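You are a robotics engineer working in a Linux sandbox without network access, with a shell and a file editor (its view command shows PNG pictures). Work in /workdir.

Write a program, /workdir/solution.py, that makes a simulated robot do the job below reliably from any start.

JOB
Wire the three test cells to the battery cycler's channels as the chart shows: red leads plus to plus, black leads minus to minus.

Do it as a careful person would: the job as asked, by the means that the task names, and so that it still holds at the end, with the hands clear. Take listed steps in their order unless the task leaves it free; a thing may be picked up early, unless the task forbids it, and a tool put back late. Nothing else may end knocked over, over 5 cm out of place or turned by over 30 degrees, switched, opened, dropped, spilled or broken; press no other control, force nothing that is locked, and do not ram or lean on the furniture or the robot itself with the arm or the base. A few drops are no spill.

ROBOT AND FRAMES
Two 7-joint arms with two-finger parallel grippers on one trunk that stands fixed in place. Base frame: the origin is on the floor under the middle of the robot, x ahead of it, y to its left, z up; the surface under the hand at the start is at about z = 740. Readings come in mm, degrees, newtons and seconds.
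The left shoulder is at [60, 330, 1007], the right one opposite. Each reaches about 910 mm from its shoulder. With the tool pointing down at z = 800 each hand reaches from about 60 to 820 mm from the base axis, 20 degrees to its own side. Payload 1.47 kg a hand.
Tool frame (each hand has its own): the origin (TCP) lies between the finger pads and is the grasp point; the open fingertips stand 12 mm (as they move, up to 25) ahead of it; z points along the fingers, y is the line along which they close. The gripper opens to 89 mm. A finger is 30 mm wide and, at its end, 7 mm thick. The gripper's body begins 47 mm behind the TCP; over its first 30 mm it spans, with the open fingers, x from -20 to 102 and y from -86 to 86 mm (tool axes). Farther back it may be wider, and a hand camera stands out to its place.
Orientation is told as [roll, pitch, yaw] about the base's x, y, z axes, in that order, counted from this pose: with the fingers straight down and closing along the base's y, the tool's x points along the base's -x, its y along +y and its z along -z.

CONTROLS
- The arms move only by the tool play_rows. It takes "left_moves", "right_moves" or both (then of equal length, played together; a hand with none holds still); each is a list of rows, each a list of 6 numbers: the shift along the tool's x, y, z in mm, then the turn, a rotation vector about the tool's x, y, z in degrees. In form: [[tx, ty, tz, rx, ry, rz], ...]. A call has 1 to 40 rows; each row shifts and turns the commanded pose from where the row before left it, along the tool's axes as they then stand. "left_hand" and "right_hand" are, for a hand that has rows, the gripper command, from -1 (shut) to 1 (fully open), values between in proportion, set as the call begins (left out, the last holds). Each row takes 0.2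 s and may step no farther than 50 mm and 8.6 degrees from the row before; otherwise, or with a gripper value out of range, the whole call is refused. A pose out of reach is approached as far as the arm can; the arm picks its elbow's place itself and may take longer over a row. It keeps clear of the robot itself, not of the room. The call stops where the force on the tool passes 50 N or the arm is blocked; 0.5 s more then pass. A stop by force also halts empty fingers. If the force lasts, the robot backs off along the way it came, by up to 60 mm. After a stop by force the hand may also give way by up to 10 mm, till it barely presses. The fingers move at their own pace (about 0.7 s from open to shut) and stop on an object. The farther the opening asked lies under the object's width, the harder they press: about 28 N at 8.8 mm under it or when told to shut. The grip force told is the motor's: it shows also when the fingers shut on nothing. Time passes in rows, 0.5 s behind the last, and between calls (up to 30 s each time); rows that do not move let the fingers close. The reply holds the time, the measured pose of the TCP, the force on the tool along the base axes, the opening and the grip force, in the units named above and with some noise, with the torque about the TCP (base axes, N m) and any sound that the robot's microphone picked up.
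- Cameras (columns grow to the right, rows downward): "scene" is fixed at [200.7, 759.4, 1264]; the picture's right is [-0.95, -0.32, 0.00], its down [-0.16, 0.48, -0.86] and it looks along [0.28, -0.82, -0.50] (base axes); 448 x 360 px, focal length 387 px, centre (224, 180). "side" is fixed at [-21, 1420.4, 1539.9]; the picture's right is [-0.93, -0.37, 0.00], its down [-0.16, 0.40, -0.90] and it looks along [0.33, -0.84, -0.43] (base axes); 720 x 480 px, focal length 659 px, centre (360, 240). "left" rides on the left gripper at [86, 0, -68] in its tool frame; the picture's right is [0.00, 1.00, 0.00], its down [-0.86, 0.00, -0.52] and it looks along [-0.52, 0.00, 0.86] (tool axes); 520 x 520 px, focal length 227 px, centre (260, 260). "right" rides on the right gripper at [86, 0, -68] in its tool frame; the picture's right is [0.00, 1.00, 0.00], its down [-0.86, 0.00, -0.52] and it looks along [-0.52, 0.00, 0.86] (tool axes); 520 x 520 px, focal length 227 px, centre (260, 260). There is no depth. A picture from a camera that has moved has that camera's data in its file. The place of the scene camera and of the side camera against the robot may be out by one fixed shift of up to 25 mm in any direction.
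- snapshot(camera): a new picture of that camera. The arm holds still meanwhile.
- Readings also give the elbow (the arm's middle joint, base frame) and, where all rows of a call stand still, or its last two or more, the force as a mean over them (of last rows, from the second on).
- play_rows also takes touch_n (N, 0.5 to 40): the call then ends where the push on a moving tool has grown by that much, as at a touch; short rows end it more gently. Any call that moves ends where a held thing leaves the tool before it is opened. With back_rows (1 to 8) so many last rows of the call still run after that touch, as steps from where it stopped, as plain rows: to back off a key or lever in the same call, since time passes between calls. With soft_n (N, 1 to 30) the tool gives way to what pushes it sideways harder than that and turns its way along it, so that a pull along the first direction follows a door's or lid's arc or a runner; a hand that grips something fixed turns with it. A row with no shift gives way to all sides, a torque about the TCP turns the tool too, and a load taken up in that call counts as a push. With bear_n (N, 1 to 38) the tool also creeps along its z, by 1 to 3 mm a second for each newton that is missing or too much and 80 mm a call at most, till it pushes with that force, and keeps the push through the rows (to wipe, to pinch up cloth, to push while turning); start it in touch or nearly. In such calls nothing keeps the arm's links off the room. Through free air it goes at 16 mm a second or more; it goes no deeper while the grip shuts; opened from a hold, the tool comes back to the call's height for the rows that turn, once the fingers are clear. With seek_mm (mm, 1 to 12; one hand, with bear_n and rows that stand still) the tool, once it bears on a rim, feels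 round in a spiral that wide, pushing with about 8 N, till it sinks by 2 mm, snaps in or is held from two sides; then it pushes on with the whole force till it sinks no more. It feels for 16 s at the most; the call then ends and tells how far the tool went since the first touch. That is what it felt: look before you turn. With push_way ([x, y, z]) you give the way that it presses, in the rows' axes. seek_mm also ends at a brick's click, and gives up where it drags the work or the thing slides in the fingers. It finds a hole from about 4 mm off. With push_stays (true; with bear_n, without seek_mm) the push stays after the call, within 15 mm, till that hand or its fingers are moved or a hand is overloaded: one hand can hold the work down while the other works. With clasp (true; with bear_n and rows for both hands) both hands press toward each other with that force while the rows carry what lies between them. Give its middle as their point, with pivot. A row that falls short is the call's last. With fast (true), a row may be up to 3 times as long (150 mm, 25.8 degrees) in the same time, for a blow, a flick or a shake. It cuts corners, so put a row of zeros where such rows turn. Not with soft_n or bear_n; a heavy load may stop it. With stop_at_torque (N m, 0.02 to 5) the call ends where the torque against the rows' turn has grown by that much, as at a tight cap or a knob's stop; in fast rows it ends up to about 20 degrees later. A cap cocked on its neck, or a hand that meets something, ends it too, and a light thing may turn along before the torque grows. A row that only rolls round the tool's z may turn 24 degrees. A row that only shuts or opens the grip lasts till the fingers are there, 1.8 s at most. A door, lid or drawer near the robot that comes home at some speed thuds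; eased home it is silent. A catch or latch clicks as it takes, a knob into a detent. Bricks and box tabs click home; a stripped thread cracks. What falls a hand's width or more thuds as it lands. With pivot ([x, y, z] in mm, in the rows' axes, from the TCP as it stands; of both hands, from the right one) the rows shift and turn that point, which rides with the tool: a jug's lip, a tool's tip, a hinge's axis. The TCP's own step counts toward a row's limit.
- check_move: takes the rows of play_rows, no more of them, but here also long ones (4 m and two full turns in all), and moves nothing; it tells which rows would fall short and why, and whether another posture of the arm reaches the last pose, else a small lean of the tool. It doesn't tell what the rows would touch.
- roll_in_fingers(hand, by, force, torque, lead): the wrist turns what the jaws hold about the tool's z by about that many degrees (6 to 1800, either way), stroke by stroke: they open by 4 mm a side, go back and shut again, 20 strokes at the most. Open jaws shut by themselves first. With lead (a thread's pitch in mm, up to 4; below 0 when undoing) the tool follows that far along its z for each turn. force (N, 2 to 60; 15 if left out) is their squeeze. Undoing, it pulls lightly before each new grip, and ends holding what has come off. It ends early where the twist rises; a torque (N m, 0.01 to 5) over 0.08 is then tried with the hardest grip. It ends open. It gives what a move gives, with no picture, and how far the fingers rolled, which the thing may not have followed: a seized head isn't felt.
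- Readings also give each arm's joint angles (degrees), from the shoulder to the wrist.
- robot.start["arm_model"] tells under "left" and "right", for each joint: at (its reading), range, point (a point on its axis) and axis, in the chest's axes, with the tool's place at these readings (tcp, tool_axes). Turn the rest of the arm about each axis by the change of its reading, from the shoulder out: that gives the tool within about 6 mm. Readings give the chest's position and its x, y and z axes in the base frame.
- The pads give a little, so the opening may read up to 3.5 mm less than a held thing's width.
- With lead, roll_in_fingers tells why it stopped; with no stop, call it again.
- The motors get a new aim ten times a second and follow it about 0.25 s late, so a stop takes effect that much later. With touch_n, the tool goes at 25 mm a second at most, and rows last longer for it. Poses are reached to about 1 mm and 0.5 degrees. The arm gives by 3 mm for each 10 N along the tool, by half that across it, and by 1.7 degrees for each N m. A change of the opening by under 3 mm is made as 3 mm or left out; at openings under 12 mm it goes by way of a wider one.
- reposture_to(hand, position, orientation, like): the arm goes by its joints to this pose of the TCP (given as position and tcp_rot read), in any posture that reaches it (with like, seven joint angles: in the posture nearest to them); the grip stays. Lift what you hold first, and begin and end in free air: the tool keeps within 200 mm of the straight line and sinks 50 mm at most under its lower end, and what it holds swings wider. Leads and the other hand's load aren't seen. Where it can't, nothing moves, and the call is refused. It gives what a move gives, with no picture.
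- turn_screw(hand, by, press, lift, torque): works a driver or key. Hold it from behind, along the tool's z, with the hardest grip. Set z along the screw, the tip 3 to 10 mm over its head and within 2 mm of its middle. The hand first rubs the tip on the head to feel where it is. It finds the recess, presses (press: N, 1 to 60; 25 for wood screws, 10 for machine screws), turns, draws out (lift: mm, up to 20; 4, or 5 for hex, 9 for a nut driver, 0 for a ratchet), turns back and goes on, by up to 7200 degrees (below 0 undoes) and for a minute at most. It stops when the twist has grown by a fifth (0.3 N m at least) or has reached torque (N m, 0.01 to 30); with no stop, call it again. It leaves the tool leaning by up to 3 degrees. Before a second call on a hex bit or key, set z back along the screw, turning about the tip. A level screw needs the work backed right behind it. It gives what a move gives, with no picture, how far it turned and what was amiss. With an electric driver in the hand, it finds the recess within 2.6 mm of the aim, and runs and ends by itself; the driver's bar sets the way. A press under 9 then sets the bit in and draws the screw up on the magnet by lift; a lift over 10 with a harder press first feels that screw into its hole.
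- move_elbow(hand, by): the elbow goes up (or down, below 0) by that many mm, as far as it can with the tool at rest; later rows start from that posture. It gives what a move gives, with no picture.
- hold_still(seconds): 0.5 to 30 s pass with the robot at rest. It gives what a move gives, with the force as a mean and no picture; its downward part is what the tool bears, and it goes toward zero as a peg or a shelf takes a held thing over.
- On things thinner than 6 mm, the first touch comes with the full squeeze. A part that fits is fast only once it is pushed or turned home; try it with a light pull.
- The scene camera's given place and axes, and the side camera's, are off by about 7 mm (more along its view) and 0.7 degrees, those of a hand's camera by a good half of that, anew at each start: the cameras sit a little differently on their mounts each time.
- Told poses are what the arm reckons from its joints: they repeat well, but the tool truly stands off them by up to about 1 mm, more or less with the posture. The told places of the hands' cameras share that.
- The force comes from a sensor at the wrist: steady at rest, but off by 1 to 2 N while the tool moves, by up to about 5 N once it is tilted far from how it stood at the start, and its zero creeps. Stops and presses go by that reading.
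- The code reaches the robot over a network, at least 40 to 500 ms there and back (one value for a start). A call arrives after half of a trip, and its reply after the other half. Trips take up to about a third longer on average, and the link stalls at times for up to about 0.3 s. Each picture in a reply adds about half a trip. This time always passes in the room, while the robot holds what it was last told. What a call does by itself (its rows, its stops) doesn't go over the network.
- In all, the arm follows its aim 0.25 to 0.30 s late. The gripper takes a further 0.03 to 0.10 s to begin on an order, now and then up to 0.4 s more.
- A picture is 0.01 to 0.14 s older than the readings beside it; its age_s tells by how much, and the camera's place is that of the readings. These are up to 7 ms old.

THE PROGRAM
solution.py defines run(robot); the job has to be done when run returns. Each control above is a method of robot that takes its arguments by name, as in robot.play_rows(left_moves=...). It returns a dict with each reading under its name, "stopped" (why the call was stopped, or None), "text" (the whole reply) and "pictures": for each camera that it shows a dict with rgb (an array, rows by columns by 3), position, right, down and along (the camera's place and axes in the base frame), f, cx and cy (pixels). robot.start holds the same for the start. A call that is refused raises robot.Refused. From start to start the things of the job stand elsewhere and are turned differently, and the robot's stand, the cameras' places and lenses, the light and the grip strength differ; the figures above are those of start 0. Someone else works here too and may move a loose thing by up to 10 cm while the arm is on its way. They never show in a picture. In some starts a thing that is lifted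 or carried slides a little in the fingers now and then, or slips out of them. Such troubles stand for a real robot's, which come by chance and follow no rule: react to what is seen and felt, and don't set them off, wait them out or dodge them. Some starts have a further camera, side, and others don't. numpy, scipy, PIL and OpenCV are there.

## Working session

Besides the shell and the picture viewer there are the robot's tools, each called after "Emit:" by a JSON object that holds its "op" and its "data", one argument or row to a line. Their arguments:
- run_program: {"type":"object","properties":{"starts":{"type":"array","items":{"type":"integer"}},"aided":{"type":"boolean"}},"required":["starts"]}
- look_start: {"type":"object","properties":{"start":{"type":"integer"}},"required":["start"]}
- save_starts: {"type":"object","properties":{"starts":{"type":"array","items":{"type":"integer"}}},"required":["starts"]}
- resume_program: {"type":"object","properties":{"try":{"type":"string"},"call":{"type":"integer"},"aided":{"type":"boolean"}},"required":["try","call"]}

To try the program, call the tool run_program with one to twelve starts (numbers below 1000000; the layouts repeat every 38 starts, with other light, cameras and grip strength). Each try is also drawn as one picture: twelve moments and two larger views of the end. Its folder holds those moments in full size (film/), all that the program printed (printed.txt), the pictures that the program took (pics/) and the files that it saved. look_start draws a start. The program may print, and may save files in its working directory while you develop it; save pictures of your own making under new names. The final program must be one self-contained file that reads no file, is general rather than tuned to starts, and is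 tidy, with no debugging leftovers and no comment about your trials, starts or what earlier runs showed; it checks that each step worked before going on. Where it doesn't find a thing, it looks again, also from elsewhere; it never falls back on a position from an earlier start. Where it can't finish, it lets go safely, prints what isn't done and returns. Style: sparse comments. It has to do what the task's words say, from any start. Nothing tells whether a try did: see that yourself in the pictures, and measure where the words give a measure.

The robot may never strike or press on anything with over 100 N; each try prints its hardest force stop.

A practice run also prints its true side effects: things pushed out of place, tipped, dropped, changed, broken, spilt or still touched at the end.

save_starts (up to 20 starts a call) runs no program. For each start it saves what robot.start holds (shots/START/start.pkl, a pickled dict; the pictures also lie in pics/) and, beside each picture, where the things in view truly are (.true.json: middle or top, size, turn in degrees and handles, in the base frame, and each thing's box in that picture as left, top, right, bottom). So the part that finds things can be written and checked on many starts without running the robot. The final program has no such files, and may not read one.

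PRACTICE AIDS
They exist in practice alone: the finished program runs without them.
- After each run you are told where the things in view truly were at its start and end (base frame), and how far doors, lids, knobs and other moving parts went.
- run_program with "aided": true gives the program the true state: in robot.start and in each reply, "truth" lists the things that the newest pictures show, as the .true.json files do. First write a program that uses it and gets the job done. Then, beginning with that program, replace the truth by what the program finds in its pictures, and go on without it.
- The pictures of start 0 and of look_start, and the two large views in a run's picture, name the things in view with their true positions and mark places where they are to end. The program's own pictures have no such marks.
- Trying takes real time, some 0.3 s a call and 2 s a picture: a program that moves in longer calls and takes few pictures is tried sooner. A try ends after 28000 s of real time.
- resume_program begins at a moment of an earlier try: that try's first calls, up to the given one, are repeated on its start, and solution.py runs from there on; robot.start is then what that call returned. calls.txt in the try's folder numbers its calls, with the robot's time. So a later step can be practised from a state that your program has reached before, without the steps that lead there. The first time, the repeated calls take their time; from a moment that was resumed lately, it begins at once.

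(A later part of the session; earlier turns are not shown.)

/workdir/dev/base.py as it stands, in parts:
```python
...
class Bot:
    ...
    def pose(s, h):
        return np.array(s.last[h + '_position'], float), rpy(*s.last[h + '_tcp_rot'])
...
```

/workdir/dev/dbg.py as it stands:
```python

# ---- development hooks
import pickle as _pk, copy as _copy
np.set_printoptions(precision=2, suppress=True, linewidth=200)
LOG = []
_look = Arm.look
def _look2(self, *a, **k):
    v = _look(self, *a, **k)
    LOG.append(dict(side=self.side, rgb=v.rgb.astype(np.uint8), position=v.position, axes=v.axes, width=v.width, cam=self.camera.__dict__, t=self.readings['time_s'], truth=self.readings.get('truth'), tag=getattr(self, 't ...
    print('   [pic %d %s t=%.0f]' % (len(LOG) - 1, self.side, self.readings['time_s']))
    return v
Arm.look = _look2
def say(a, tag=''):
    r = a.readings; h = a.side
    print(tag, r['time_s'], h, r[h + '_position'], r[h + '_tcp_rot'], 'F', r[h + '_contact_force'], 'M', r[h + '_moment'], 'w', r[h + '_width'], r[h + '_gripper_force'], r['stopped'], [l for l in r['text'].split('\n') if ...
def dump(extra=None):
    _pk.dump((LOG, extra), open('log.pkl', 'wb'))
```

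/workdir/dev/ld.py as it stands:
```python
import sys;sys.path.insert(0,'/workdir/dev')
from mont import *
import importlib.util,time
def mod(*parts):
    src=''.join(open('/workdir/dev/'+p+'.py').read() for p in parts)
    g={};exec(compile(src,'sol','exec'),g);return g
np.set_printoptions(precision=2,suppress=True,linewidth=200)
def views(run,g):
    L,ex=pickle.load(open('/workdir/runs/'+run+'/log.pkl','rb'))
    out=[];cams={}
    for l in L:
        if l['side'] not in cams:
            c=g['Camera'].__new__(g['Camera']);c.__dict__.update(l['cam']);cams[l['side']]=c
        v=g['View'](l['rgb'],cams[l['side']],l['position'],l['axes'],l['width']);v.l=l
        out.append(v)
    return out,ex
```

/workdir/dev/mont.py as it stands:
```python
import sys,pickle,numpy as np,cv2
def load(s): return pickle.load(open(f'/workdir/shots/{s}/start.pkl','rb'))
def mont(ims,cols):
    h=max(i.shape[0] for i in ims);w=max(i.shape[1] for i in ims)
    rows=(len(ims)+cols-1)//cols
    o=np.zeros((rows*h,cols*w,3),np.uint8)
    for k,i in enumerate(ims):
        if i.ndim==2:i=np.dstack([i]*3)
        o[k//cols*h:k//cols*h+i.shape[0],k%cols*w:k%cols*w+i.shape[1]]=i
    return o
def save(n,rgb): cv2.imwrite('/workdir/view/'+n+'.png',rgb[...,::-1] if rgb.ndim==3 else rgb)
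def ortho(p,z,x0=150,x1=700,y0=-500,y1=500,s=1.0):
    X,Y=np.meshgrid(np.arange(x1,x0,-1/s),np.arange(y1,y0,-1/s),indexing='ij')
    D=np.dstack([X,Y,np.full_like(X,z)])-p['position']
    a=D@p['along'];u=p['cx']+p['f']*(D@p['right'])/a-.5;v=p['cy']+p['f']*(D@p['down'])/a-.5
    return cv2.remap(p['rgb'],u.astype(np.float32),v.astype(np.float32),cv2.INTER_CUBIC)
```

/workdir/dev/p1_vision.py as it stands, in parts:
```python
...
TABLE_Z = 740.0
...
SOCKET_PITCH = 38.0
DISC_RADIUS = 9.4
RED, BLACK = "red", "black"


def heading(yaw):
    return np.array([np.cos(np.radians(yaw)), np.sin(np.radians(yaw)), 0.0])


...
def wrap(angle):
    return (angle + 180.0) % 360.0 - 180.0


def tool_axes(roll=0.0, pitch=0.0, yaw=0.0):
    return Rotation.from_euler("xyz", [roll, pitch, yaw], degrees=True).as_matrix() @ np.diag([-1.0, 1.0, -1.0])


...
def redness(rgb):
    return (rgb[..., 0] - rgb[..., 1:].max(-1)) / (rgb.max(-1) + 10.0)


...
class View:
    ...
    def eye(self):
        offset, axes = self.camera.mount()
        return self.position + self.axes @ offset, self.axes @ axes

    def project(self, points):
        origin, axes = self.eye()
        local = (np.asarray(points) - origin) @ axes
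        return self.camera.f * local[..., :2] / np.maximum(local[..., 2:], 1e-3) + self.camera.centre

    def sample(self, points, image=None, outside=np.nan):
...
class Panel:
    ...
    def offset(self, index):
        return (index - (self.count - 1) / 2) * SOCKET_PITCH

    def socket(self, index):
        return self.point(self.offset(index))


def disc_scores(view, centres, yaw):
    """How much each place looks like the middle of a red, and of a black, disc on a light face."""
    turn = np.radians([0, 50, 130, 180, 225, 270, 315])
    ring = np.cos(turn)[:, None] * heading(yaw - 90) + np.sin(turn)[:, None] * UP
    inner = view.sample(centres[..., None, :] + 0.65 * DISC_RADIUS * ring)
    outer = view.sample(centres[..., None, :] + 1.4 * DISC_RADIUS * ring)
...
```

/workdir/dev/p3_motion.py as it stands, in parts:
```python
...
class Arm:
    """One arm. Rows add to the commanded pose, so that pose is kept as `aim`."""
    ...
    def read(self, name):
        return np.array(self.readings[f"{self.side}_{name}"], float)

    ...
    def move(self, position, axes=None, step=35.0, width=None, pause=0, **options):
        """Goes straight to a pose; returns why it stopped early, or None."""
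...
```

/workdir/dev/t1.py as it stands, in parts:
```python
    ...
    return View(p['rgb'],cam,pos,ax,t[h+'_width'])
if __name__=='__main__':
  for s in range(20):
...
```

View /workdir/view/a.png

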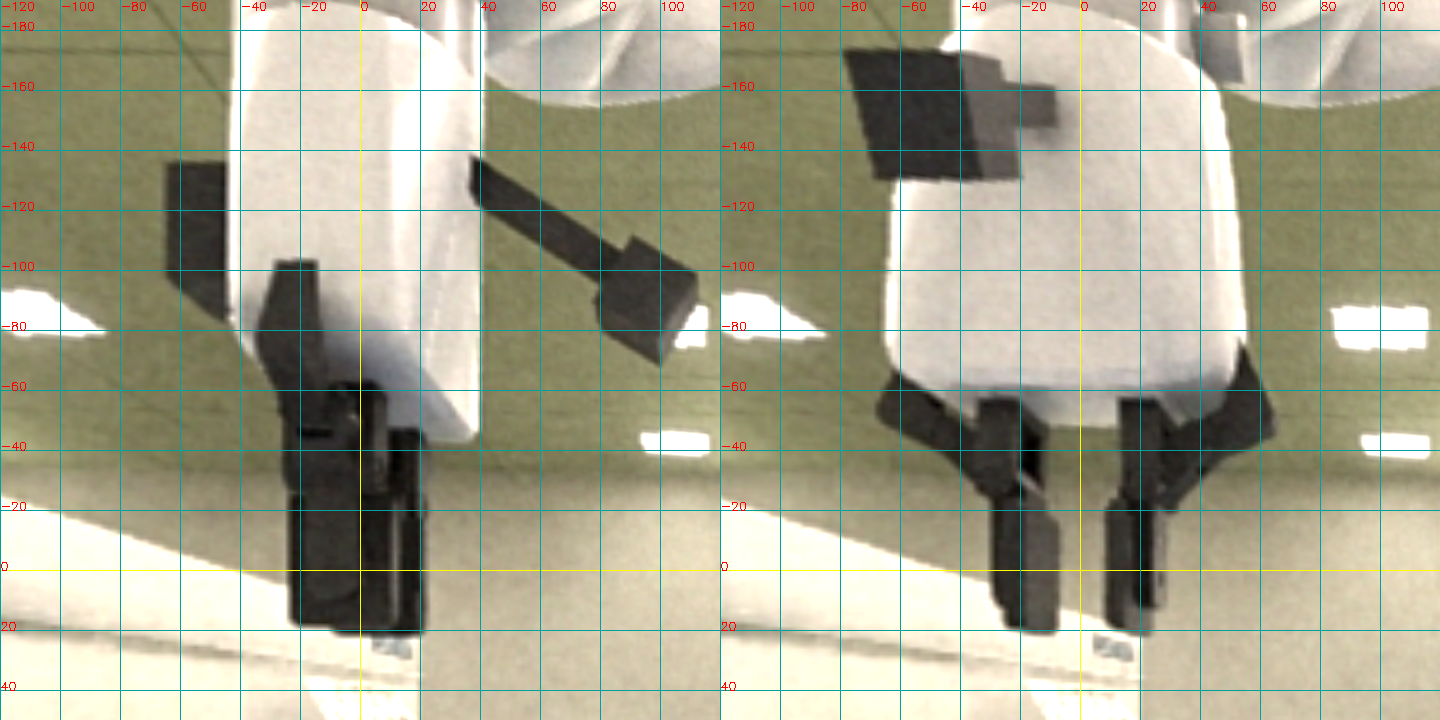

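```bash
cd /workdir; cat > dev/t4.py <<'E'
import sys;sys.path.insert(0,'/workdir/dev')
from ld import *
from scipy import ndimage
g=mod('p1_vision')
ims=[]
for s,i in ((8,7),(12,16),(15,7),(19,16),(2,7),(17,16)):
    V,ex=views(f'007_start{s}',g);v=V[i]
    e=v.eye()[0]
    xs,ys=np.meshgrid(np.arange(e[0]+150,e[0]-90,-1.),np.arange(e[1]+250,e[1]-250,-1.),indexing='ij')
    P=np.dstack([xs,ys,np.full_like(xs,746.5)])
    o=np.nan_to_num(v.sample(P))
    bg=cv2.medianBlur(o.astype(np.uint8),61).astype(np.float32)+2
    r=cv2.GaussianBlur(o,(0,0),.7)/bg
    red=((r[...,0]-r[...,1:].max(-1))/(r.max(-1)+.1)/0.5).clip(0,1)
    dark=((0.62-r[...,2])/0.3).clip(0,1)*(1-red)
    a=(o[...,2]-o[...,0])/(bg[...,2]-bg[...,0]).clip(10)
    a=cv2.GaussianBlur(a,(0,0),.7)
    ims+= [o.astype(np.uint8),(np.dstack([red,dark,dark])*255).astype(np.uint8),((1-a).clip(0,1)*255).astype(np.uint8)]
    print(s,np.median(bg.reshape(-1,3),0))
save('a',mont(ims,3))
E
python3 dev/t4.py
```

```text
8 [ 93. 109. 124.]
12 [123. 131. 144.]
15 [111. 124. 138.]
19 [103. 115. 123.]
2 [118. 136. 158.]
17 [105. 121. 139.]
```

View /workdir/view/a.png

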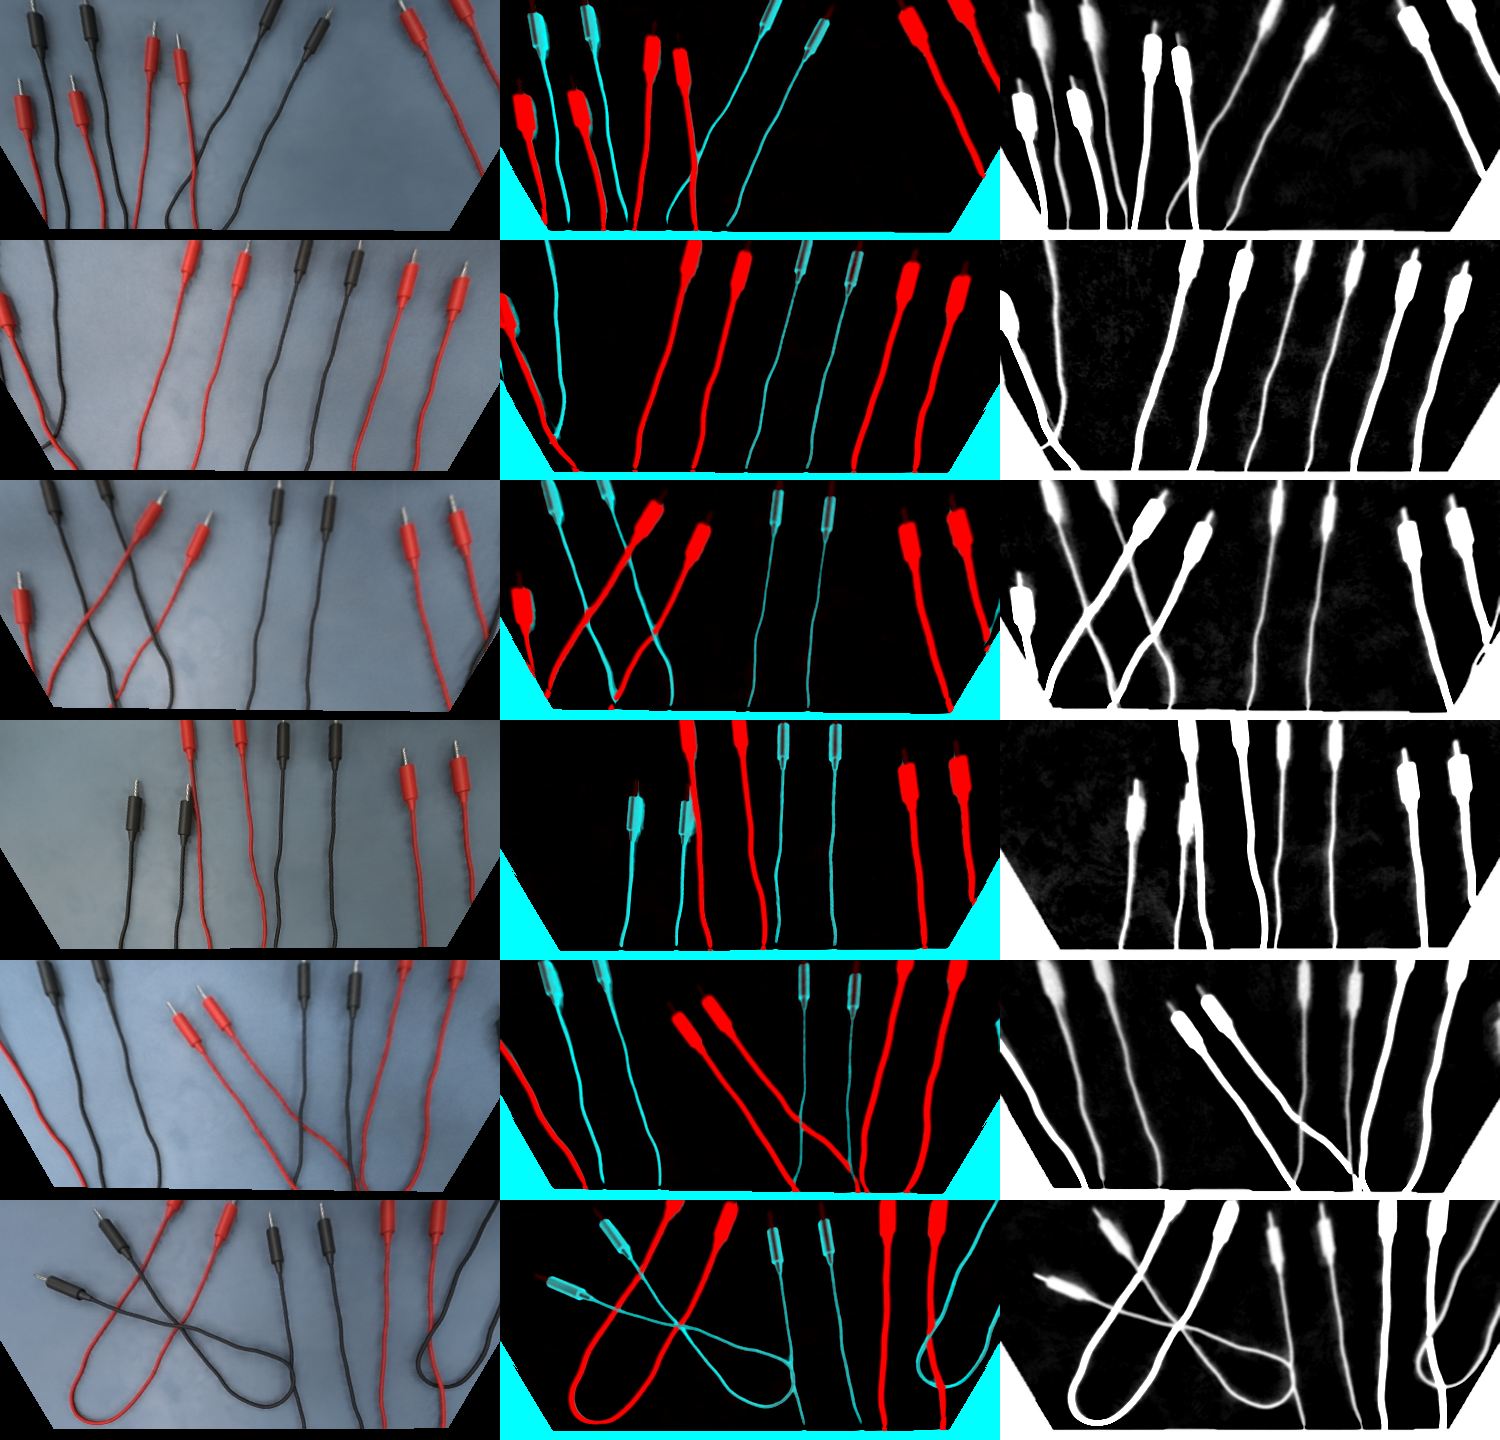

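```bash
cd /workdir; cat > dev/p2_plugs.py <<'E'


# ---------------------------------------------------------------- plugs

class Plug:
    """A plug lying on the table: the middle of its barrel, and the way its pin points."""

    def __init__(self, colour, centre, yaw, score=1.0):
        self.colour, self.centre, self.yaw, self.score = colour, np.array([*centre[:2], PLUG_Z]), wrap(yaw), score

    def point(self, ahead, left=0.0):
        ahead, left = (np.asarray(a, float)[..., None] for a in (ahead, left))
        return self.centre + ahead * heading(self.yaw) + left * heading(self.yaw + 90)


def plug_pattern():
    """Points on and round a plug, as (ahead, left), with weights that sum to 1 on a plug of one colour."""
    parts = [(np.arange(-15.5, 16, 2.2), [-5, -2.5, 0, 2.5, 5], 1.0),
             (np.arange(-15.5, 16, 2.2), [-10, -8, 8, 10], -0.5),
             ([19, 21, 23], [-5.5, -3.5, 3.5, 5.5], -0.4),
             ([20, 23, 26, 29, 32], [0], -0.1),
             ([-19, -21, -23], [-2, 0, 2], 0.3),
             ([-26, -29, -32], [0], 0.2),
             ([-21, -24, -27, -30], [-6, 6], -0.5)]
    points = [list(itertools.product(ahead, left)) for ahead, left, _ in parts]
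    return np.concatenate(points), np.concatenate([[w / len(p)] * len(p) for p, (_, _, w) in zip(points, parts)])


class TableMap:
    """The table round a view's camera from straight above, at 1 mm a cell: where red and black things are."""

    def __init__(self, view, panels, reach=330):
        self.view = view
        self.corner = view.eye()[0][:2] - reach
        cells = np.stack(np.meshgrid(*[np.arange(2 * reach)] * 2, indexing="ij"), -1)
        points = np.dstack([cells + self.corner, np.full(cells.shape[:2], PLUG_Z)])
        rgb = view.sample(points)
        self.seen = ~np.isnan(rgb[..., 0]) & (view.project(points)[..., 1] < FINGERTIP_ROW)
        for panel in panels:
            self.seen &= ~panel.covers(points, margin=2.0)
        rgb[~self.seen] = np.median(rgb[self.seen], 0) if self.seen.any() else 0
        table = cv2.medianBlur(rgb.astype(np.uint8), 61) + 2.0
        rgb = cv2.GaussianBlur(rgb, (0, 0), 0.6)
        self.solid = ((0.76 - (rgb / table)[..., 1:].mean(-1)) / 0.22).clip(0, 1)
        red = ((redness(rgb) - 0.08) / 0.17).clip(0, 1)
        self.maps = {RED: self.solid * red, BLACK: self.solid * (1 - red)}

    def at(self, image, points):
        cells = np.moveaxis(np.asarray(points)[..., :2] - self.corner, -1, 0)
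        return ndimage.map_coordinates(image, cells, output=np.float32, order=1)

    def best_fits(self, colour, centres, yaws):
        """For each centre, the best score of the plug pattern and its yaw."""
        pattern, weights = plug_pattern()
        turned_patterns = np.array([pattern @ [heading(yaw)[:2], heading(yaw + 90)[:2]] for yaw in yaws])
        scores = self.at(self.maps[colour], centres[:, None, None] + turned_patterns) @ weights - 0.5
        return scores.max(1), np.asarray(yaws)[scores.argmax(1)]

    def plugs(self):
        found = []
        for colour, image in self.maps.items():
            thick = ndimage.uniform_filter(image, 7)[::3, ::3] > 0.8
            seeds = (np.argwhere(thick) * 3 + self.corner)[:3000]
            scores, yaws = self.best_fits(colour, seeds, np.arange(0, 360, 12.0))
            while len(seeds) and scores.max() > 0.35:
                centre, yaw = seeds[scores.argmax()], yaws[scores.argmax()]
                scores[np.linalg.norm(seeds - centre, axis=1) < 8] = 0
                for step in (1.0, 0.4):
                    near = centre + step * np.array(list(itertools.product(range(-3, 4), repeat=2)))
                    score, turn = self.best_fits(colour, near, yaw + 2 * step * np.arange(-4, 5))
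                    best = score > score.max() - 0.01
                    centre, yaw = near[best].mean(0), turn[best].mean()
                found.append(Plug(colour, centre, yaw, score.max()))
        plugs = []
        for plug in sorted(found, key=lambda p: -p.score):
            apart = all(np.linalg.norm(other.point([-8, 0, 8]) - plug.centre, axis=1).min() > 10 for other in plugs)
            if plug.score > 0.5 and apart and self.at(self.seen, plug.point([-32, 22])).min() > 0.9:
                plugs.append(plug)
        return plugs
E
python3 - <<'E'
import re
s=open('/workdir/dev/p1_vision.py').read()
s=s.replace('''DISC_RADIUS = 9.4
''','''DISC_RADIUS = 9.4
PLUG_Z = TABLE_Z + 6.5
FINGERTIP_ROW = 288
''')
s=s.replace('''        return self.point(self.offset(index))
''','''        return self.point(self.offset(index))

    def covers(self, points, margin=0.0):
        """Whether places lie within the box, or behind it."""
        offsets = points - self.pose[:3]
        half_width = self.count * SOCKET_PITCH / 2 + 20.0
        return (offsets @ heading(self.yaw) > -margin) & (np.abs(offsets @ heading(self.yaw + 90)) < half_width + margin)
''')
open('/workdir/dev/p1_vision.py','w').write(s)
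E
cat > dev/t5.py <<'E'
import sys;sys.path.insert(0,'/workdir/dev')
from ld import *
import json,glob
g=mod('p1_vision','p2_plugs')
E=[];FP=[];miss=0
for s in (2,4,8,10,12,14,15,17,19,11):
    V,ex=views(f'007_start{s}',g)
    T={}
    for f in glob.glob(f'/workdir/shots/{s}/**/*.true.json',recursive=True):
        j=json.load(open(f))
        for t in (j if isinstance(j,list) else j['things']):
            if 'plug' in t['name']: T[tuple(t['middle'])]=t
    for i in (0,7,8,9,16,17):
        v=V[i];P=[g['Panel'](c,p) for c,p in zip((4,8,4),ex[v.l['side']])]
        t0=time.time();m=g['TableMap'](v,P);pl=m.plugs();dt=time.time()-t0
        o=[]
        for p in pl:
            k=min(T,key=lambda k:np.hypot(*(np.array(k)-p.point(4))[:2]));d=p.point(4)-np.array(k)
            if np.hypot(*d[:2])>12: o.append(f"[{p.colour[0]} {p.centre[0]:.0f},{p.centre[1]:.0f} {p.yaw:.0f} s{p.score:.2f}]");continue
            dy=g['wrap'](p.yaw-(T[k]['turn_degrees'] if 'turn_degrees' in T[k] else T[k].get('yaw',0))-90)
            E.append((i,d@g['heading'](p.yaw),d@g['heading'](p.yaw+90),dy,p.score,np.hypot(*(p.centre-v.eye()[0])[:2])))
        print(s,i,len(pl),f'{dt:.2f}',*o)
E=np.array(E)
for sel in (E[:,0]%9==0,(E[:,0]%9>0)&(E[:,5]<130),(E[:,0]%9>0)&(E[:,5]>=130)):
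    print(sel.sum(),E[sel,1:5].mean(0),E[sel,1:5].std(0),E[sel,1:5].min(0),E[sel,1:5].max(0))
E
ls shots/2 shots/2/pics; head -c 700 shots/2/pics/*scene*true.json
```

```text
shots/2:
pics
start.pkl

shots/2/pics:
000_left.json
000_left.png
000_left.true.json
000_right.json
000_right.png
000_right.true.json
000_scene.json
000_scene.png
000_scene.true.json
000_side.json
000_side.png
000_side.true.json
{"time_s": 0.0, "things": [{"name": "red test lead", "centre": [368.0, 336.0, 743.0], "corners": [[483.0, 370.0, 746.0], [458.0, 416.0, 746.0], [274.0, 303.0, 742.0], [294.0, 274.0, 742.0]], "top_z": 746.0, "box": [173, 274, 314, 296]}, {"name": "red banana plug", "centre": [483.0, 430.0, 746.0], "size": [13.0, 13.0, 62.0], "yaw": -61.0, "tilt": 90, "foot_top_z": [740.0, 753.0], "box": [131, 289, 173, 299]}, {"name": "red banana plug", "centre": [509.0, 384.0, 746.0], "size": [13.0, 13.0, 62.0], "yaw": -61.0, "tilt": 90, "foot_top_z": [740.0, 753.0], "box": [135, 273, 174, 282]}, {"name": "black test lead", "centre": [401.0, 249.0, 743.0], "corners": [[521.0, 255.0, 746.0], [507.0, 305.0, 74
```

```bash
cd /workdir; sed -i "s/t\['middle'\]/t['centre']/" dev/t5.py; python3 dev/t5.py
```

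```text
2 0 10 0.47 [b 478,-145 9 s0.90] [b 486,-197 8 s0.76]
2 7 8 0.43
2 8 7 0.27 [b 545,61 -19 s0.53]
2 9 10 0.41 [b 479,-145 10 s0.84] [b 488,-197 9 s0.79]
2 16 9 0.39
2 17 6 0.41 [b 487,-198 10 s0.91] [b 478,-147 11 s0.76] [b 358,55 -173 s0.55]
4 0 10 0.44
4 7 7 0.37 [b 423,-336 20 s0.61]
4 8 6 0.30
4 9 9 0.44
4 16 7 0.41 [b 424,-336 20 s0.56]
4 17 5 0.37 [b 449,-380 27 s0.92] [b 426,-334 28 s0.82]
8 0 11 0.50 [b 486,-283 17 s0.63]
8 7 9 0.42
8 8 5 0.32
8 9 11 0.47 [b 483,-280 20 s0.59]
8 16 9 0.40
8 17 4 0.33 [b 486,-283 16 s0.91] [b 500,-333 16 s0.89]
10 0 11 0.49 [b 453,-272 -6 s0.70] [b 447,-322 -4 s0.60]
10 7 9 0.43
10 8 7 0.35
10 9 11 0.48 [b 455,-273 -7 s0.72] [b 449,-322 1 s0.62]
10 16 8 0.44
10 17 6 0.32 [b 449,-326 -6 s0.95] [b 454,-274 -3 s0.93]
12 0 11 0.45 [r 348,207 -163 s0.50]
12 7 7 0.43
12 8 4 0.32
12 9 11 0.47 [r 349,204 -162 s0.54]
12 16 7 0.45
12 17 5 0.33 [b 561,-350 7 s0.74] [b 561,-401 8 s0.53]
14 0 10 0.52
14 7 10 0.55 [b 326,151 -8 s0.61] [b 371,148 -175 s0.51]
14 8 8 0.43 [b 544,321 94 s0.51]
14 9 12 0.47 [b 326,150 -8 s0.55] [b 579,147 -179 s0.52]
14 16 8 0.43 [b 374,147 -174 s0.51] [b 407,190 178 s0.51]
14 17 4 0.26 [b 500,-343 12 s0.88] [b 457,-51 9 s0.62]
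15 0 11 0.51 [b 506,-205 -16 s0.91] [b 489,-250 -20 s0.85]
15 7 11 0.45 [b 363,206 -158 s0.56] [b 423,-178 164 s0.51]
15 8 6 0.35
15 9 11 0.47 [b 506,-206 -18 s0.92] [b 489,-250 -18 s0.88]
15 16 11 0.44 [b 383,-159 -17 s0.59] [b 361,206 -157 s0.54] [b 428,169 -152 s0.51]
15 17 4 0.30 [b 488,-251 -18 s0.90] [b 504,-206 -15 s0.83]
17 0 10 0.40
17 7 9 0.38 [b 539,-414 -25 s0.53]
17 8 7 0.30 [b 459,-117 -170 s0.61]
17 9 10 0.39
17 16 9 0.42 [b 541,-417 -26 s0.56]
17 17 3 0.34 [b 541,-417 -24 s0.90]
19 0 10 0.39 [b 491,-309 0 s0.68]
19 7 9 0.36 [b 498,-308 -26 s0.63]
19 8 5 0.27
19 9 11 0.44 [b 581,-175 163 s0.72] [b 493,-311 -2 s0.65]
19 16 9 0.38 [b 505,-308 -26 s0.53]
19 17 5 0.29 [b 494,-312 -3 s0.93] [b 491,-364 -3 s0.82]
11 0 10 0.42
11 7 8 0.44
11 8 3 0.37
11 9 10 0.44
11 16 9 0.44
11 17 4 0.34
189 [ 1.54 -0.31  0.47  0.89] [ 1.25  0.95 36.81  0.09] [  -1.06   -3.26 -179.5     0.52] [  7.06   2.11 179.6    1.  ]
57 [ 1.03 -0.43 -2.74  0.94] [ 1.07  0.69 23.55  0.07] [  -1.92   -1.85 -178.85    0.67] [3.52 1.47 3.4  1.  ]
184 [ 1.39 -0.23 -6.66  0.82] [ 1.72  1.57 43.13  0.13] [  -6.96   -5.89 -179.88    0.5 ] [ 10.24   5.12 179.8    0.99]
```

```bash
cd /workdir; cat > dev/t6.py <<'E'
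import sys;sys.path.insert(0,'/workdir/dev')
from ld import *
g=mod('p1_vision','p2_plugs')
def draw(m,pl,half=330):
    X=np.stack(np.meshgrid(*[np.arange(2*half)]*2,indexing='ij'),-1)+m.corner
    rgb=np.nan_to_num(m.view.sample(np.dstack([X,np.full(X.shape[:2],746.5)]))).astype(np.uint8)
    mm=(np.dstack([m.maps['red'],m.maps['black'],m.maps['black']])*255).astype(np.uint8);mm[~m.seen]=40
    out=[]
    for im in (rgb,mm):
        im=np.ascontiguousarray(im[::-1,::-1])
        for p in pl:
            f=lambda q:tuple(int(x) for x in (2*half-1-(q[:2]-m.corner))[::-1])
            cv2.line(im,f(p.point(0)),f(p.point(45)),(255,255,0),1);cv2.circle(im,f(p.point(0)),2,(0,255,0),-1)
            cv2.putText(im,f'{p.score:.2f}',f(p.point(50)),0,.4,(255,255,255))
        out.append(im[60:420])
    return out
if __name__=='__main__':
    ims=[]
    for s,i in ((14,7),(15,16),(19,9),(17,8)):
        V,ex=views(f'007_start{s}',g);v=V[i];P=[g['Panel'](c,p) for c,p in zip((4,8,4),ex[v.l['side']])]
        m=g['TableMap'](v,P);ims+=draw(m,m.plugs())
    save('a',mont(ims,2))
E
python3 dev/t6.py
```

```text
(no output)
```

View /workdir/view/a.png

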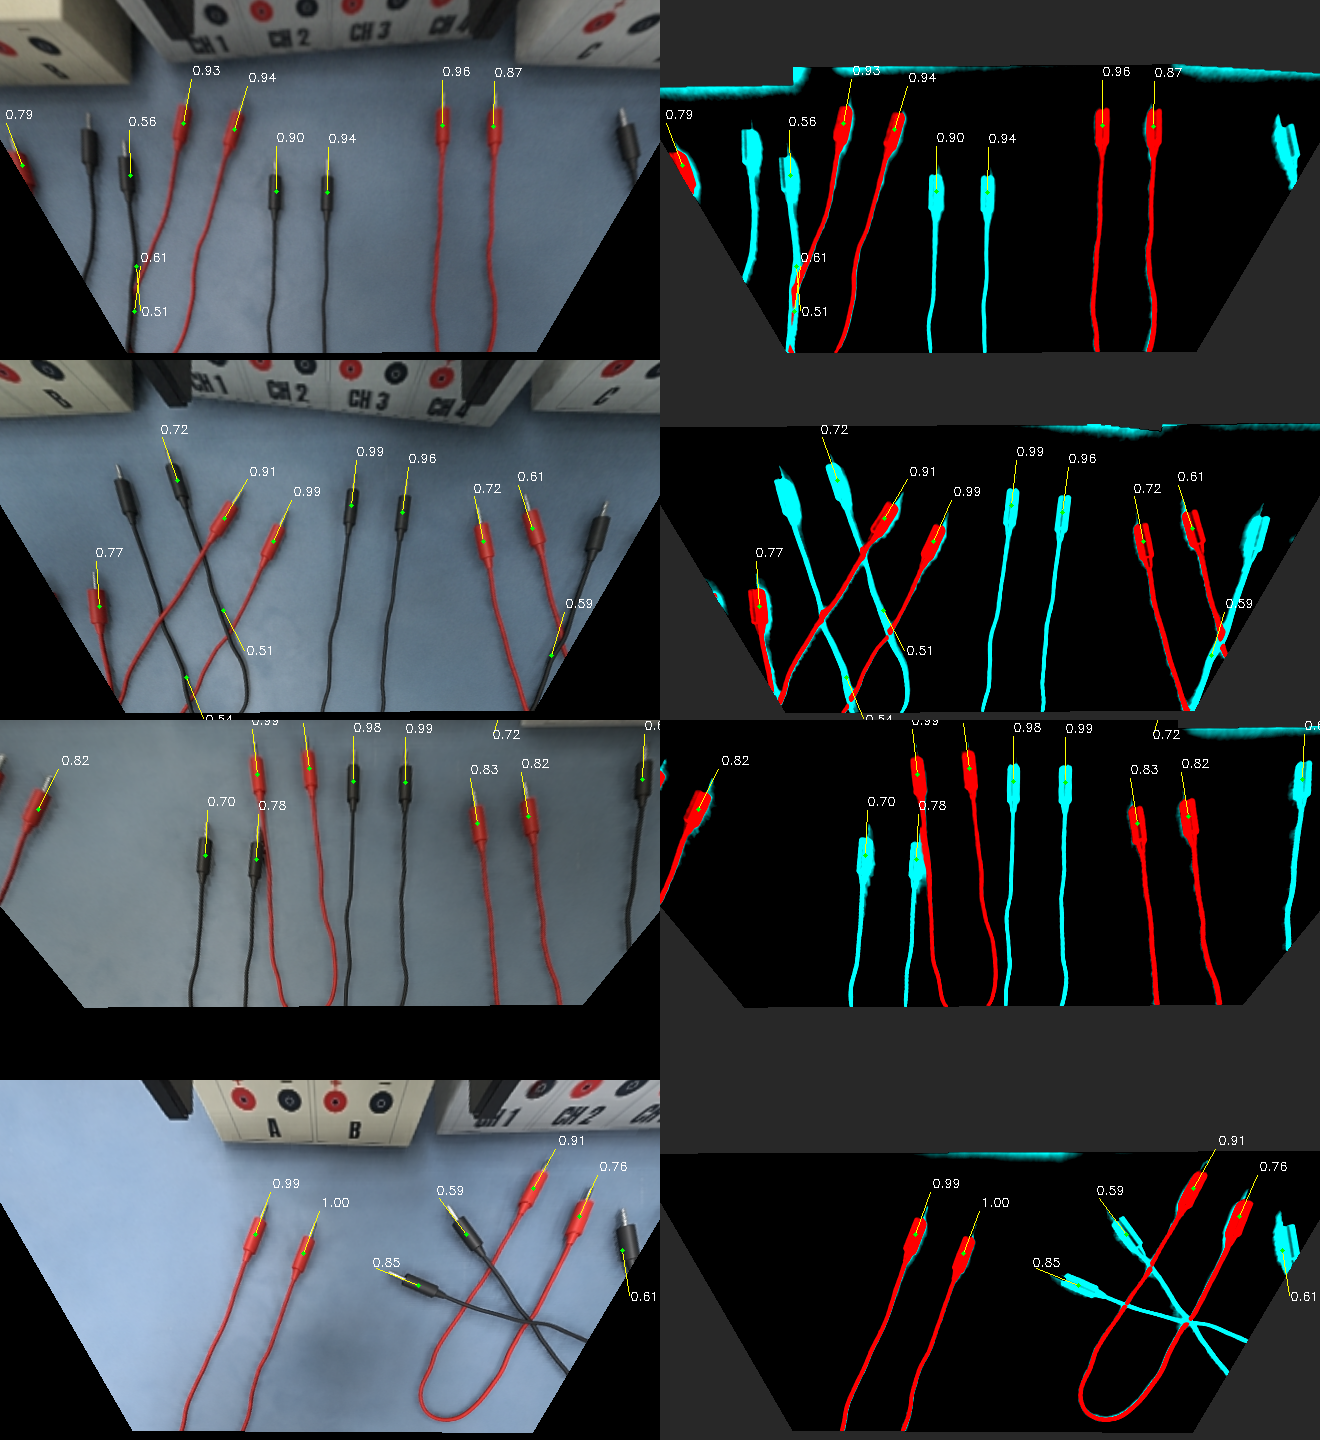

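```bash
cd /workdir; python3 - <<'E'
s=open('/workdir/dev/p2_plugs.py').read()
s=s.replace('''        rgb[~self.seen] = np.median(rgb[self.seen], 0) if self.seen.any() else 0
        table = cv2.medianBlur(rgb.astype(np.uint8), 61) + 2.0
        rgb = cv2.GaussianBlur(rgb, (0, 0), 0.6)
        self.solid = ((0.76 - (rgb / table)[..., 1:].mean(-1)) / 0.22).clip(0, 1)
''','''        rgb[~self.seen] = 0
        rgb = cv2.GaussianBlur(rgb, (0, 0), 0.6)
        shade = rgb[..., 1:].mean(-1) + 5.0
        table = ndimage.grey_closing(ndimage.median_filter(shade, 5), size=31)
        self.solid = ((0.76 - shade / table) / 0.2).clip(0, 1) * self.seen
''')
s=s.replace('''reach=330''','''reach=240''')
s=s.replace('''            if plug.score > 0.5 and apart and self.at(self.seen, plug.point([-32, 22])).min() > 0.9:
                plugs.append(plug)
        return plugs
''','''            if plug.score > 0.55 and apart and self.shows(plug):
                plugs.append(plug)
        return plugs

    def shows(self, plug):
        """Whether a plug there would show whole, and steeply enough for its shadow not to blur its outline."""
        sight = plug.centre - self.view.eye()[0]
        steep = abs(sight @ heading(plug.yaw + 90)) < -0.6 * sight[2] and np.linalg.norm(sight[:2]) < -0.85 * sight[2]
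        return steep and self.at(self.seen, plug.point([-32, -32, 20, 20], [-8, 8, -8, 8])).min() > 0.9
''')
open('/workdir/dev/p2_plugs.py','w').write(s)
E
sed -i 's/half=330/half=240/; s/im\[60:420\]/im[0:340]/' dev/t6.py; python3 dev/t5.py | grep -v '^[0-9]* [0-9]* [0-9]* [0-9.]*$'; python3 dev/t6.py
```

```text
2 0 3 0.31 [b 478,-146 9 s0.90]
2 9 2 0.27 [b 478,-146 10 s0.86]
2 17 4 0.36 [b 487,-198 10 s0.91] [b 478,-147 10 s0.78]
4 17 4 0.33 [b 449,-380 27 s0.92] [b 425,-334 28 s0.83]
8 17 4 0.28 [b 486,-283 17 s0.91] [b 500,-333 16 s0.89]
10 17 4 0.29 [b 449,-326 -6 s0.95] [b 454,-274 -3 s0.93]
12 17 3 0.28 [b 558,-350 8 s0.60]
14 9 4 0.46 [b 326,150 -8 s0.55]
14 17 2 0.22 [b 500,-344 12 s0.89]
15 7 6 0.44 [b 362,206 -158 s0.55]
15 17 4 0.36 [b 488,-251 -18 s0.90] [b 504,-206 -15 s0.83]
17 17 3 0.40 [b 541,-417 -24 s0.91]
19 17 4 0.29 [b 494,-312 -3 s0.93] [b 491,-364 -4 s0.83]
11 17 3 0.32 [b 561,-411 2 s0.92]
65 [ 1.36 -0.18  0.47  0.92] [ 1.04  0.76 62.73  0.08] [  -1.03   -1.73 -179.3     0.72] [  3.83   1.41 179.8    1.  ]
59 [ 1.02 -0.49 -2.77  0.94] [ 1.07  0.74 23.19  0.09] [  -1.75   -2.71 -179.2     0.59] [3.52 1.49 3.62 1.  ]
102 [ 1.56 -0.31 -6.75  0.9 ] [ 1.41  0.88 49.65  0.1 ] [  -7.06   -3.99 -179.53    0.57] [  5.61   2.41 179.93   0.99]
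```

View /workdir/view/a.png

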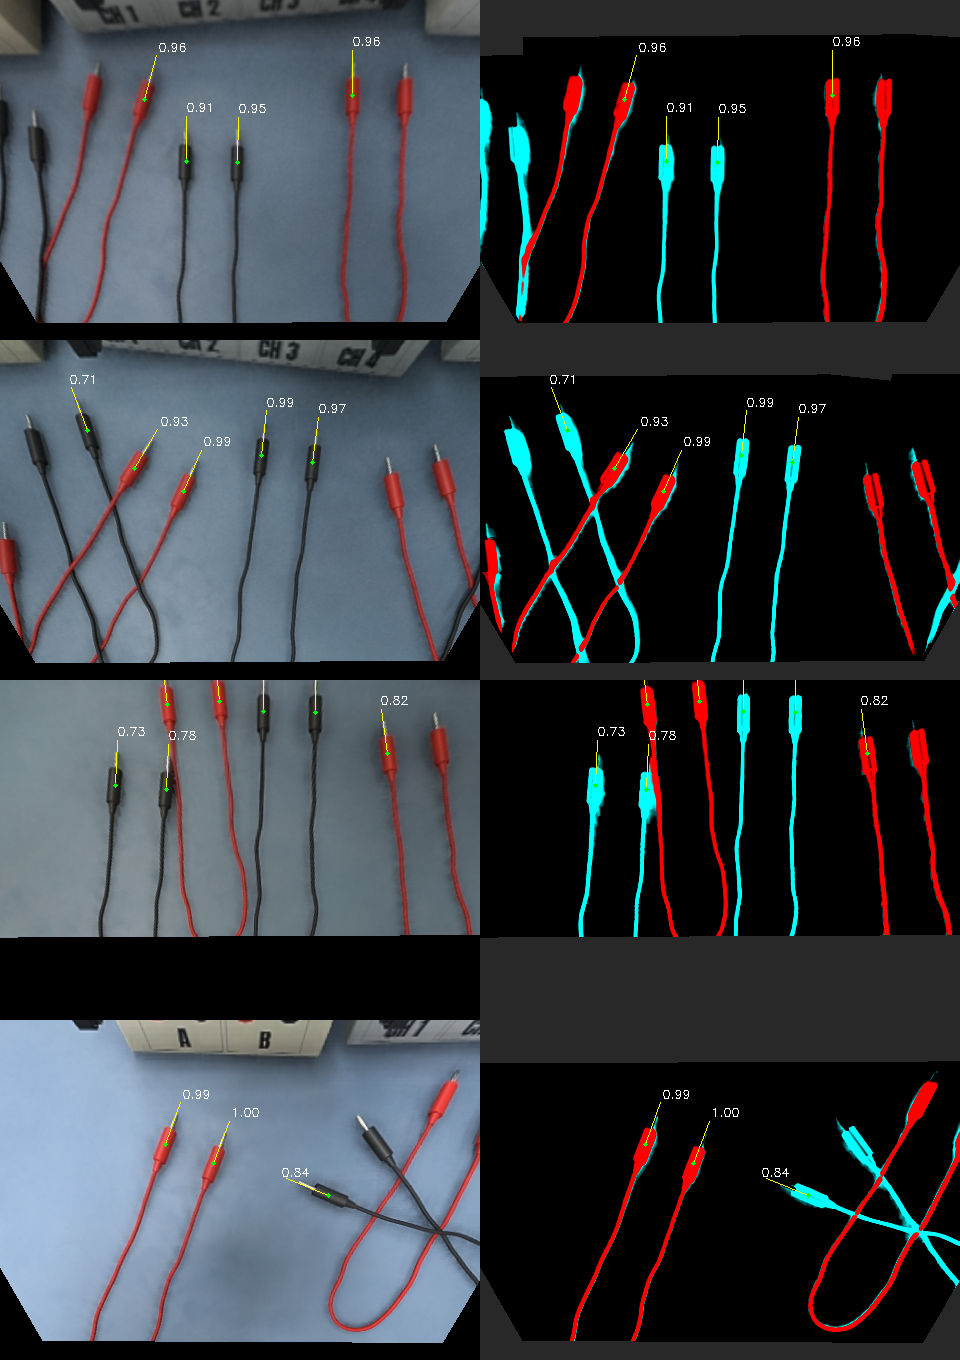

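```bash
cd /workdir; cat > dev/e5.py <<'E'
def run(robot):
    rd = dict(robot.start)
    L, R = Arm(robot, 'left', rd), Arm(robot, 'right', rd)
    R.move([380, -400, 1020], tool_axes())
    def rows(a, poses):
        p, A = a.aim, a.aim_axes; out = []
        for q, B in poses:
            out.append(np.r_[A.T @ (np.array(q) - p), Rotation.from_matrix(A.T @ B).as_rotvec(degrees=True)].tolist()); p, A = np.array(q), B
        return out
    for poses in ([([500, 100, 766], tool_axes())], [([500, 100, 766], tool_axes(0, 0, -100)), ([600, -300, 810], tool_axes()), ([500,0,800],tool_axes())], [([500, 100, 766], tool_axes(0, 0, 150))],[([500, 100, 766], tool_axes(0, 0, -120))]):
        r = robot.check_move(left_moves=rows(L, poses))
        print({k: v for k, v in r.items()})
    L.move([500,0,900],tool_axes()); say(L)
    L.move([700,-350,900],tool_axes()); say(L)
    L.move(L.aim+[0,0,20]); say(L)
    L.move([500,0,900],tool_axes()); say(L)
    L.move([500,0,900],tool_axes(0,0,-90)); say(L)
    L.move([500,0,900],tool_axes(0,0,-170)); say(L)
    L.move([500,0,900],tool_axes(0,0,0)); say(L)
    print(robot.start['arm_model']['left'])
E
cat dev/p1_vision.py dev/p3_motion.py dev/dbg.py dev/e5.py > solution.py
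```

```text
(no output)
```

Emit:
{"op": "run_program", "data": {
  "starts": [0]
}}

```text
start 0: the program ran to its end; ended at 24 s after 12 calls; force stops 0; side effects: none; picture: runs/009_start0/film.png
truly, at the start (base frame, mm): red test lead middle [278.0, 346.0, 743.0]; red banana plug middle [424.0, 319.0, 746.0], turned -111.0 degrees; red banana plug middle [405.0, 270.0, 746.0], turned -111.0 degrees; black test lead middle [343.0, 180.0, 743.0]; black banana plug middle [483.0, 229.0, 746.0], turned -81.0 degrees; black banana plug middle [492.0, 177.0, 746.0], turned -81.0 degrees; red test lead middle [338.0, 53.0, 743.0]; red banana plug middle [476.0, 109.0, 746.0], turned -78.0 degrees; red banana plug middle [487.0, 58.0, 746.0], turned -78.0 degrees; black test lead middle [365.0, -38.0, 743.0]; black banana plug middle [513.0, -20.0, 746.0], turned -93.0 degrees; black banana plug middle [510.0, -72.0, 746.0], turned -93.0 degrees; red test lead middle [341.0, -258.0, 743.0]; red banana plug middle [455.0, -164.0, 746.0], turned -61.0 degrees; red banana plug middle [481.0, -209.0, 746.0], turned -61.0 degrees; black test lead middle [375.0, -362.0, 743.0]
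truly, at the end (base frame, mm): red test lead middle [278.0, 346.0, 743.0]; red banana plug middle [424.0, 319.0, 746.0], turned -111.0 degrees; red banana plug middle [405.0, 270.0, 746.0], turned -111.0 degrees; black test lead middle [343.0, 180.0, 743.0]; black banana plug middle [483.0, 229.0, 746.0], turned -81.0 degrees; black banana plug middle [492.0, 177.0, 746.0], turned -81.0 degrees; red test lead middle [338.0, 53.0, 743.0]; red banana plug middle [476.0, 109.0, 746.0], turned -78.0 degrees; red banana plug middle [487.0, 58.0, 746.0], turned -78.0 degrees; black test lead middle [365.0, -38.0, 743.0]; black banana plug middle [513.0, -20.0, 746.0], turned -93.0 degrees; black banana plug middle [510.0, -72.0, 746.0], turned -93.0 degrees; red test lead middle [341.0, -258.0, 743.0]; red banana plug middle [455.0, -164.0, 746.0], turned -61.0 degrees; red banana plug middle [481.0, -209.0, 746.0], turned -61.0 degrees; black test lead middle [375.0, -362.0, 743.0]
s in reach', 'every row is in reach': '', 'pictures': {}}
{'stopped': None, 'text': 'left hand would fall short: row 1 (row 1: joint 7 at its end (1 is at the shoulder); short by 139.0 mm and 51.0 degrees; another posture of the arm reaches the last pose)', 'left hand would fall short': 'row 1 (row 1: joint 7 at its end (1 is at the shoulder); short by 139.0 mm and 51.0 degrees; another posture of the arm reaches the last pose)', 'pictures': {}}
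 6.0 left [499.7, 0.0, 899.8] [0.1, 0.1, 0.0] F [0.0, 0.0, -0.2] M [0.0, -0.01, -0.01] w 88.9 0.0 None []
 8.1 left [584.6, -147.5, 899.0] [-0.1, 0.1, 0.0] F [0.4, 0.0, -0.3] M [0.0, 0.06, -0.01] w 88.9 0.1 None ['left hand out of reach, approached as far as the arm can: row 6 (row 6: the arm is stretched; short by 31.0 mm and 0.0 degrees)']
 9.3 left [584.4, -145.9, 910.2] [-0.2, -0.1, 0.0] F [0.0, 0.0, 0.0] M [0.01, 0.0, -0.01] w 88.9 0.0 None ['left hand out of reach, approached as far as the arm can: row 1 (row 1: the arm is stretched; short by 10.0 mm and 0.0 degrees)']
 12.7 left [382.5, 204.0, 887.5] [-0.3, -0.1, -0.1] F [0.1, 0.2, -0.2] M [-0.02, 0.03, -0.01] w 88.9 0.1 None []
 16.4 left [382.2, 202.3, 887.8] [0.0, -0.2, -78.1] F [0.0, -0.1, -0.1] M [0.01, 0.01, -0.01] w 88.9 0.2 None ['left hand out of reach, approached as far as the arm can: row 14 (row 14: joint 2, 7 at its end (1 is at the shoulder); short by 1.0 mm and 6.0 degrees)']
 17.4 left [381.1, 201.9, 888.9] [0.0, -0.2, -78.0] F [0.4, 0.0, -0.1] M [-0.01, 0.06, -0.01] w 88.9 0.0 None ['left hand out of reach, approached as far as the arm can: row 1 (row 1: joint 2, 7 at its end (1 is at the shoulder); short by 1.0 mm and 5.0 degrees)']
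 23.9 left [381.3, 201.9, 888.4] [-0.2, -0.3, 91.7] F [0.2, 0.0, -0.1] M [0.0, 0.03, -0.01] w 88.9 0.1 None []
{'at': [66.19, -18.2, -43.49, 112.55, -12.54, 81.12, -153.93], 'range': [[-175.0, 175.0], [-116.0, 118.0], [-175.0, 175.0], [-3.0, 181.0], [-175.0, 175.0], [-95.0, 178.0], [-175.0, 175.0]], 'point': [[60.0, 330.0, 0.0], [60.0, 330.0, 0.0], [23.1, 413.7, 278.3], [70.7, 395.2, 290.2], [392.4, 256.1, 311.9], [392.4, 256.1, 311.9], [460.6, 222.6, 214.8]], 'axis': [[0.0, 0.0, -1.0], [0.9149, 0.4037, 0.0], [0.1261, -0.2858, -0.95], [0.3997, 0.8911, -0.215], [-0.8869, 0.4352, 0.155], [0.4405, 0.8978, -0.0005], [0.0008, 0.0001, 1.0]], 'slides': [False, False, False, False, False, False, False], 'tcp': [460.5, 222.6, 65.0], 'tool_axes': [[-1.0, 0.0011, 0.0008], [0.0011, 1.0, -0.0001], [-0.0008, -0.0001, -1.0]]}
```

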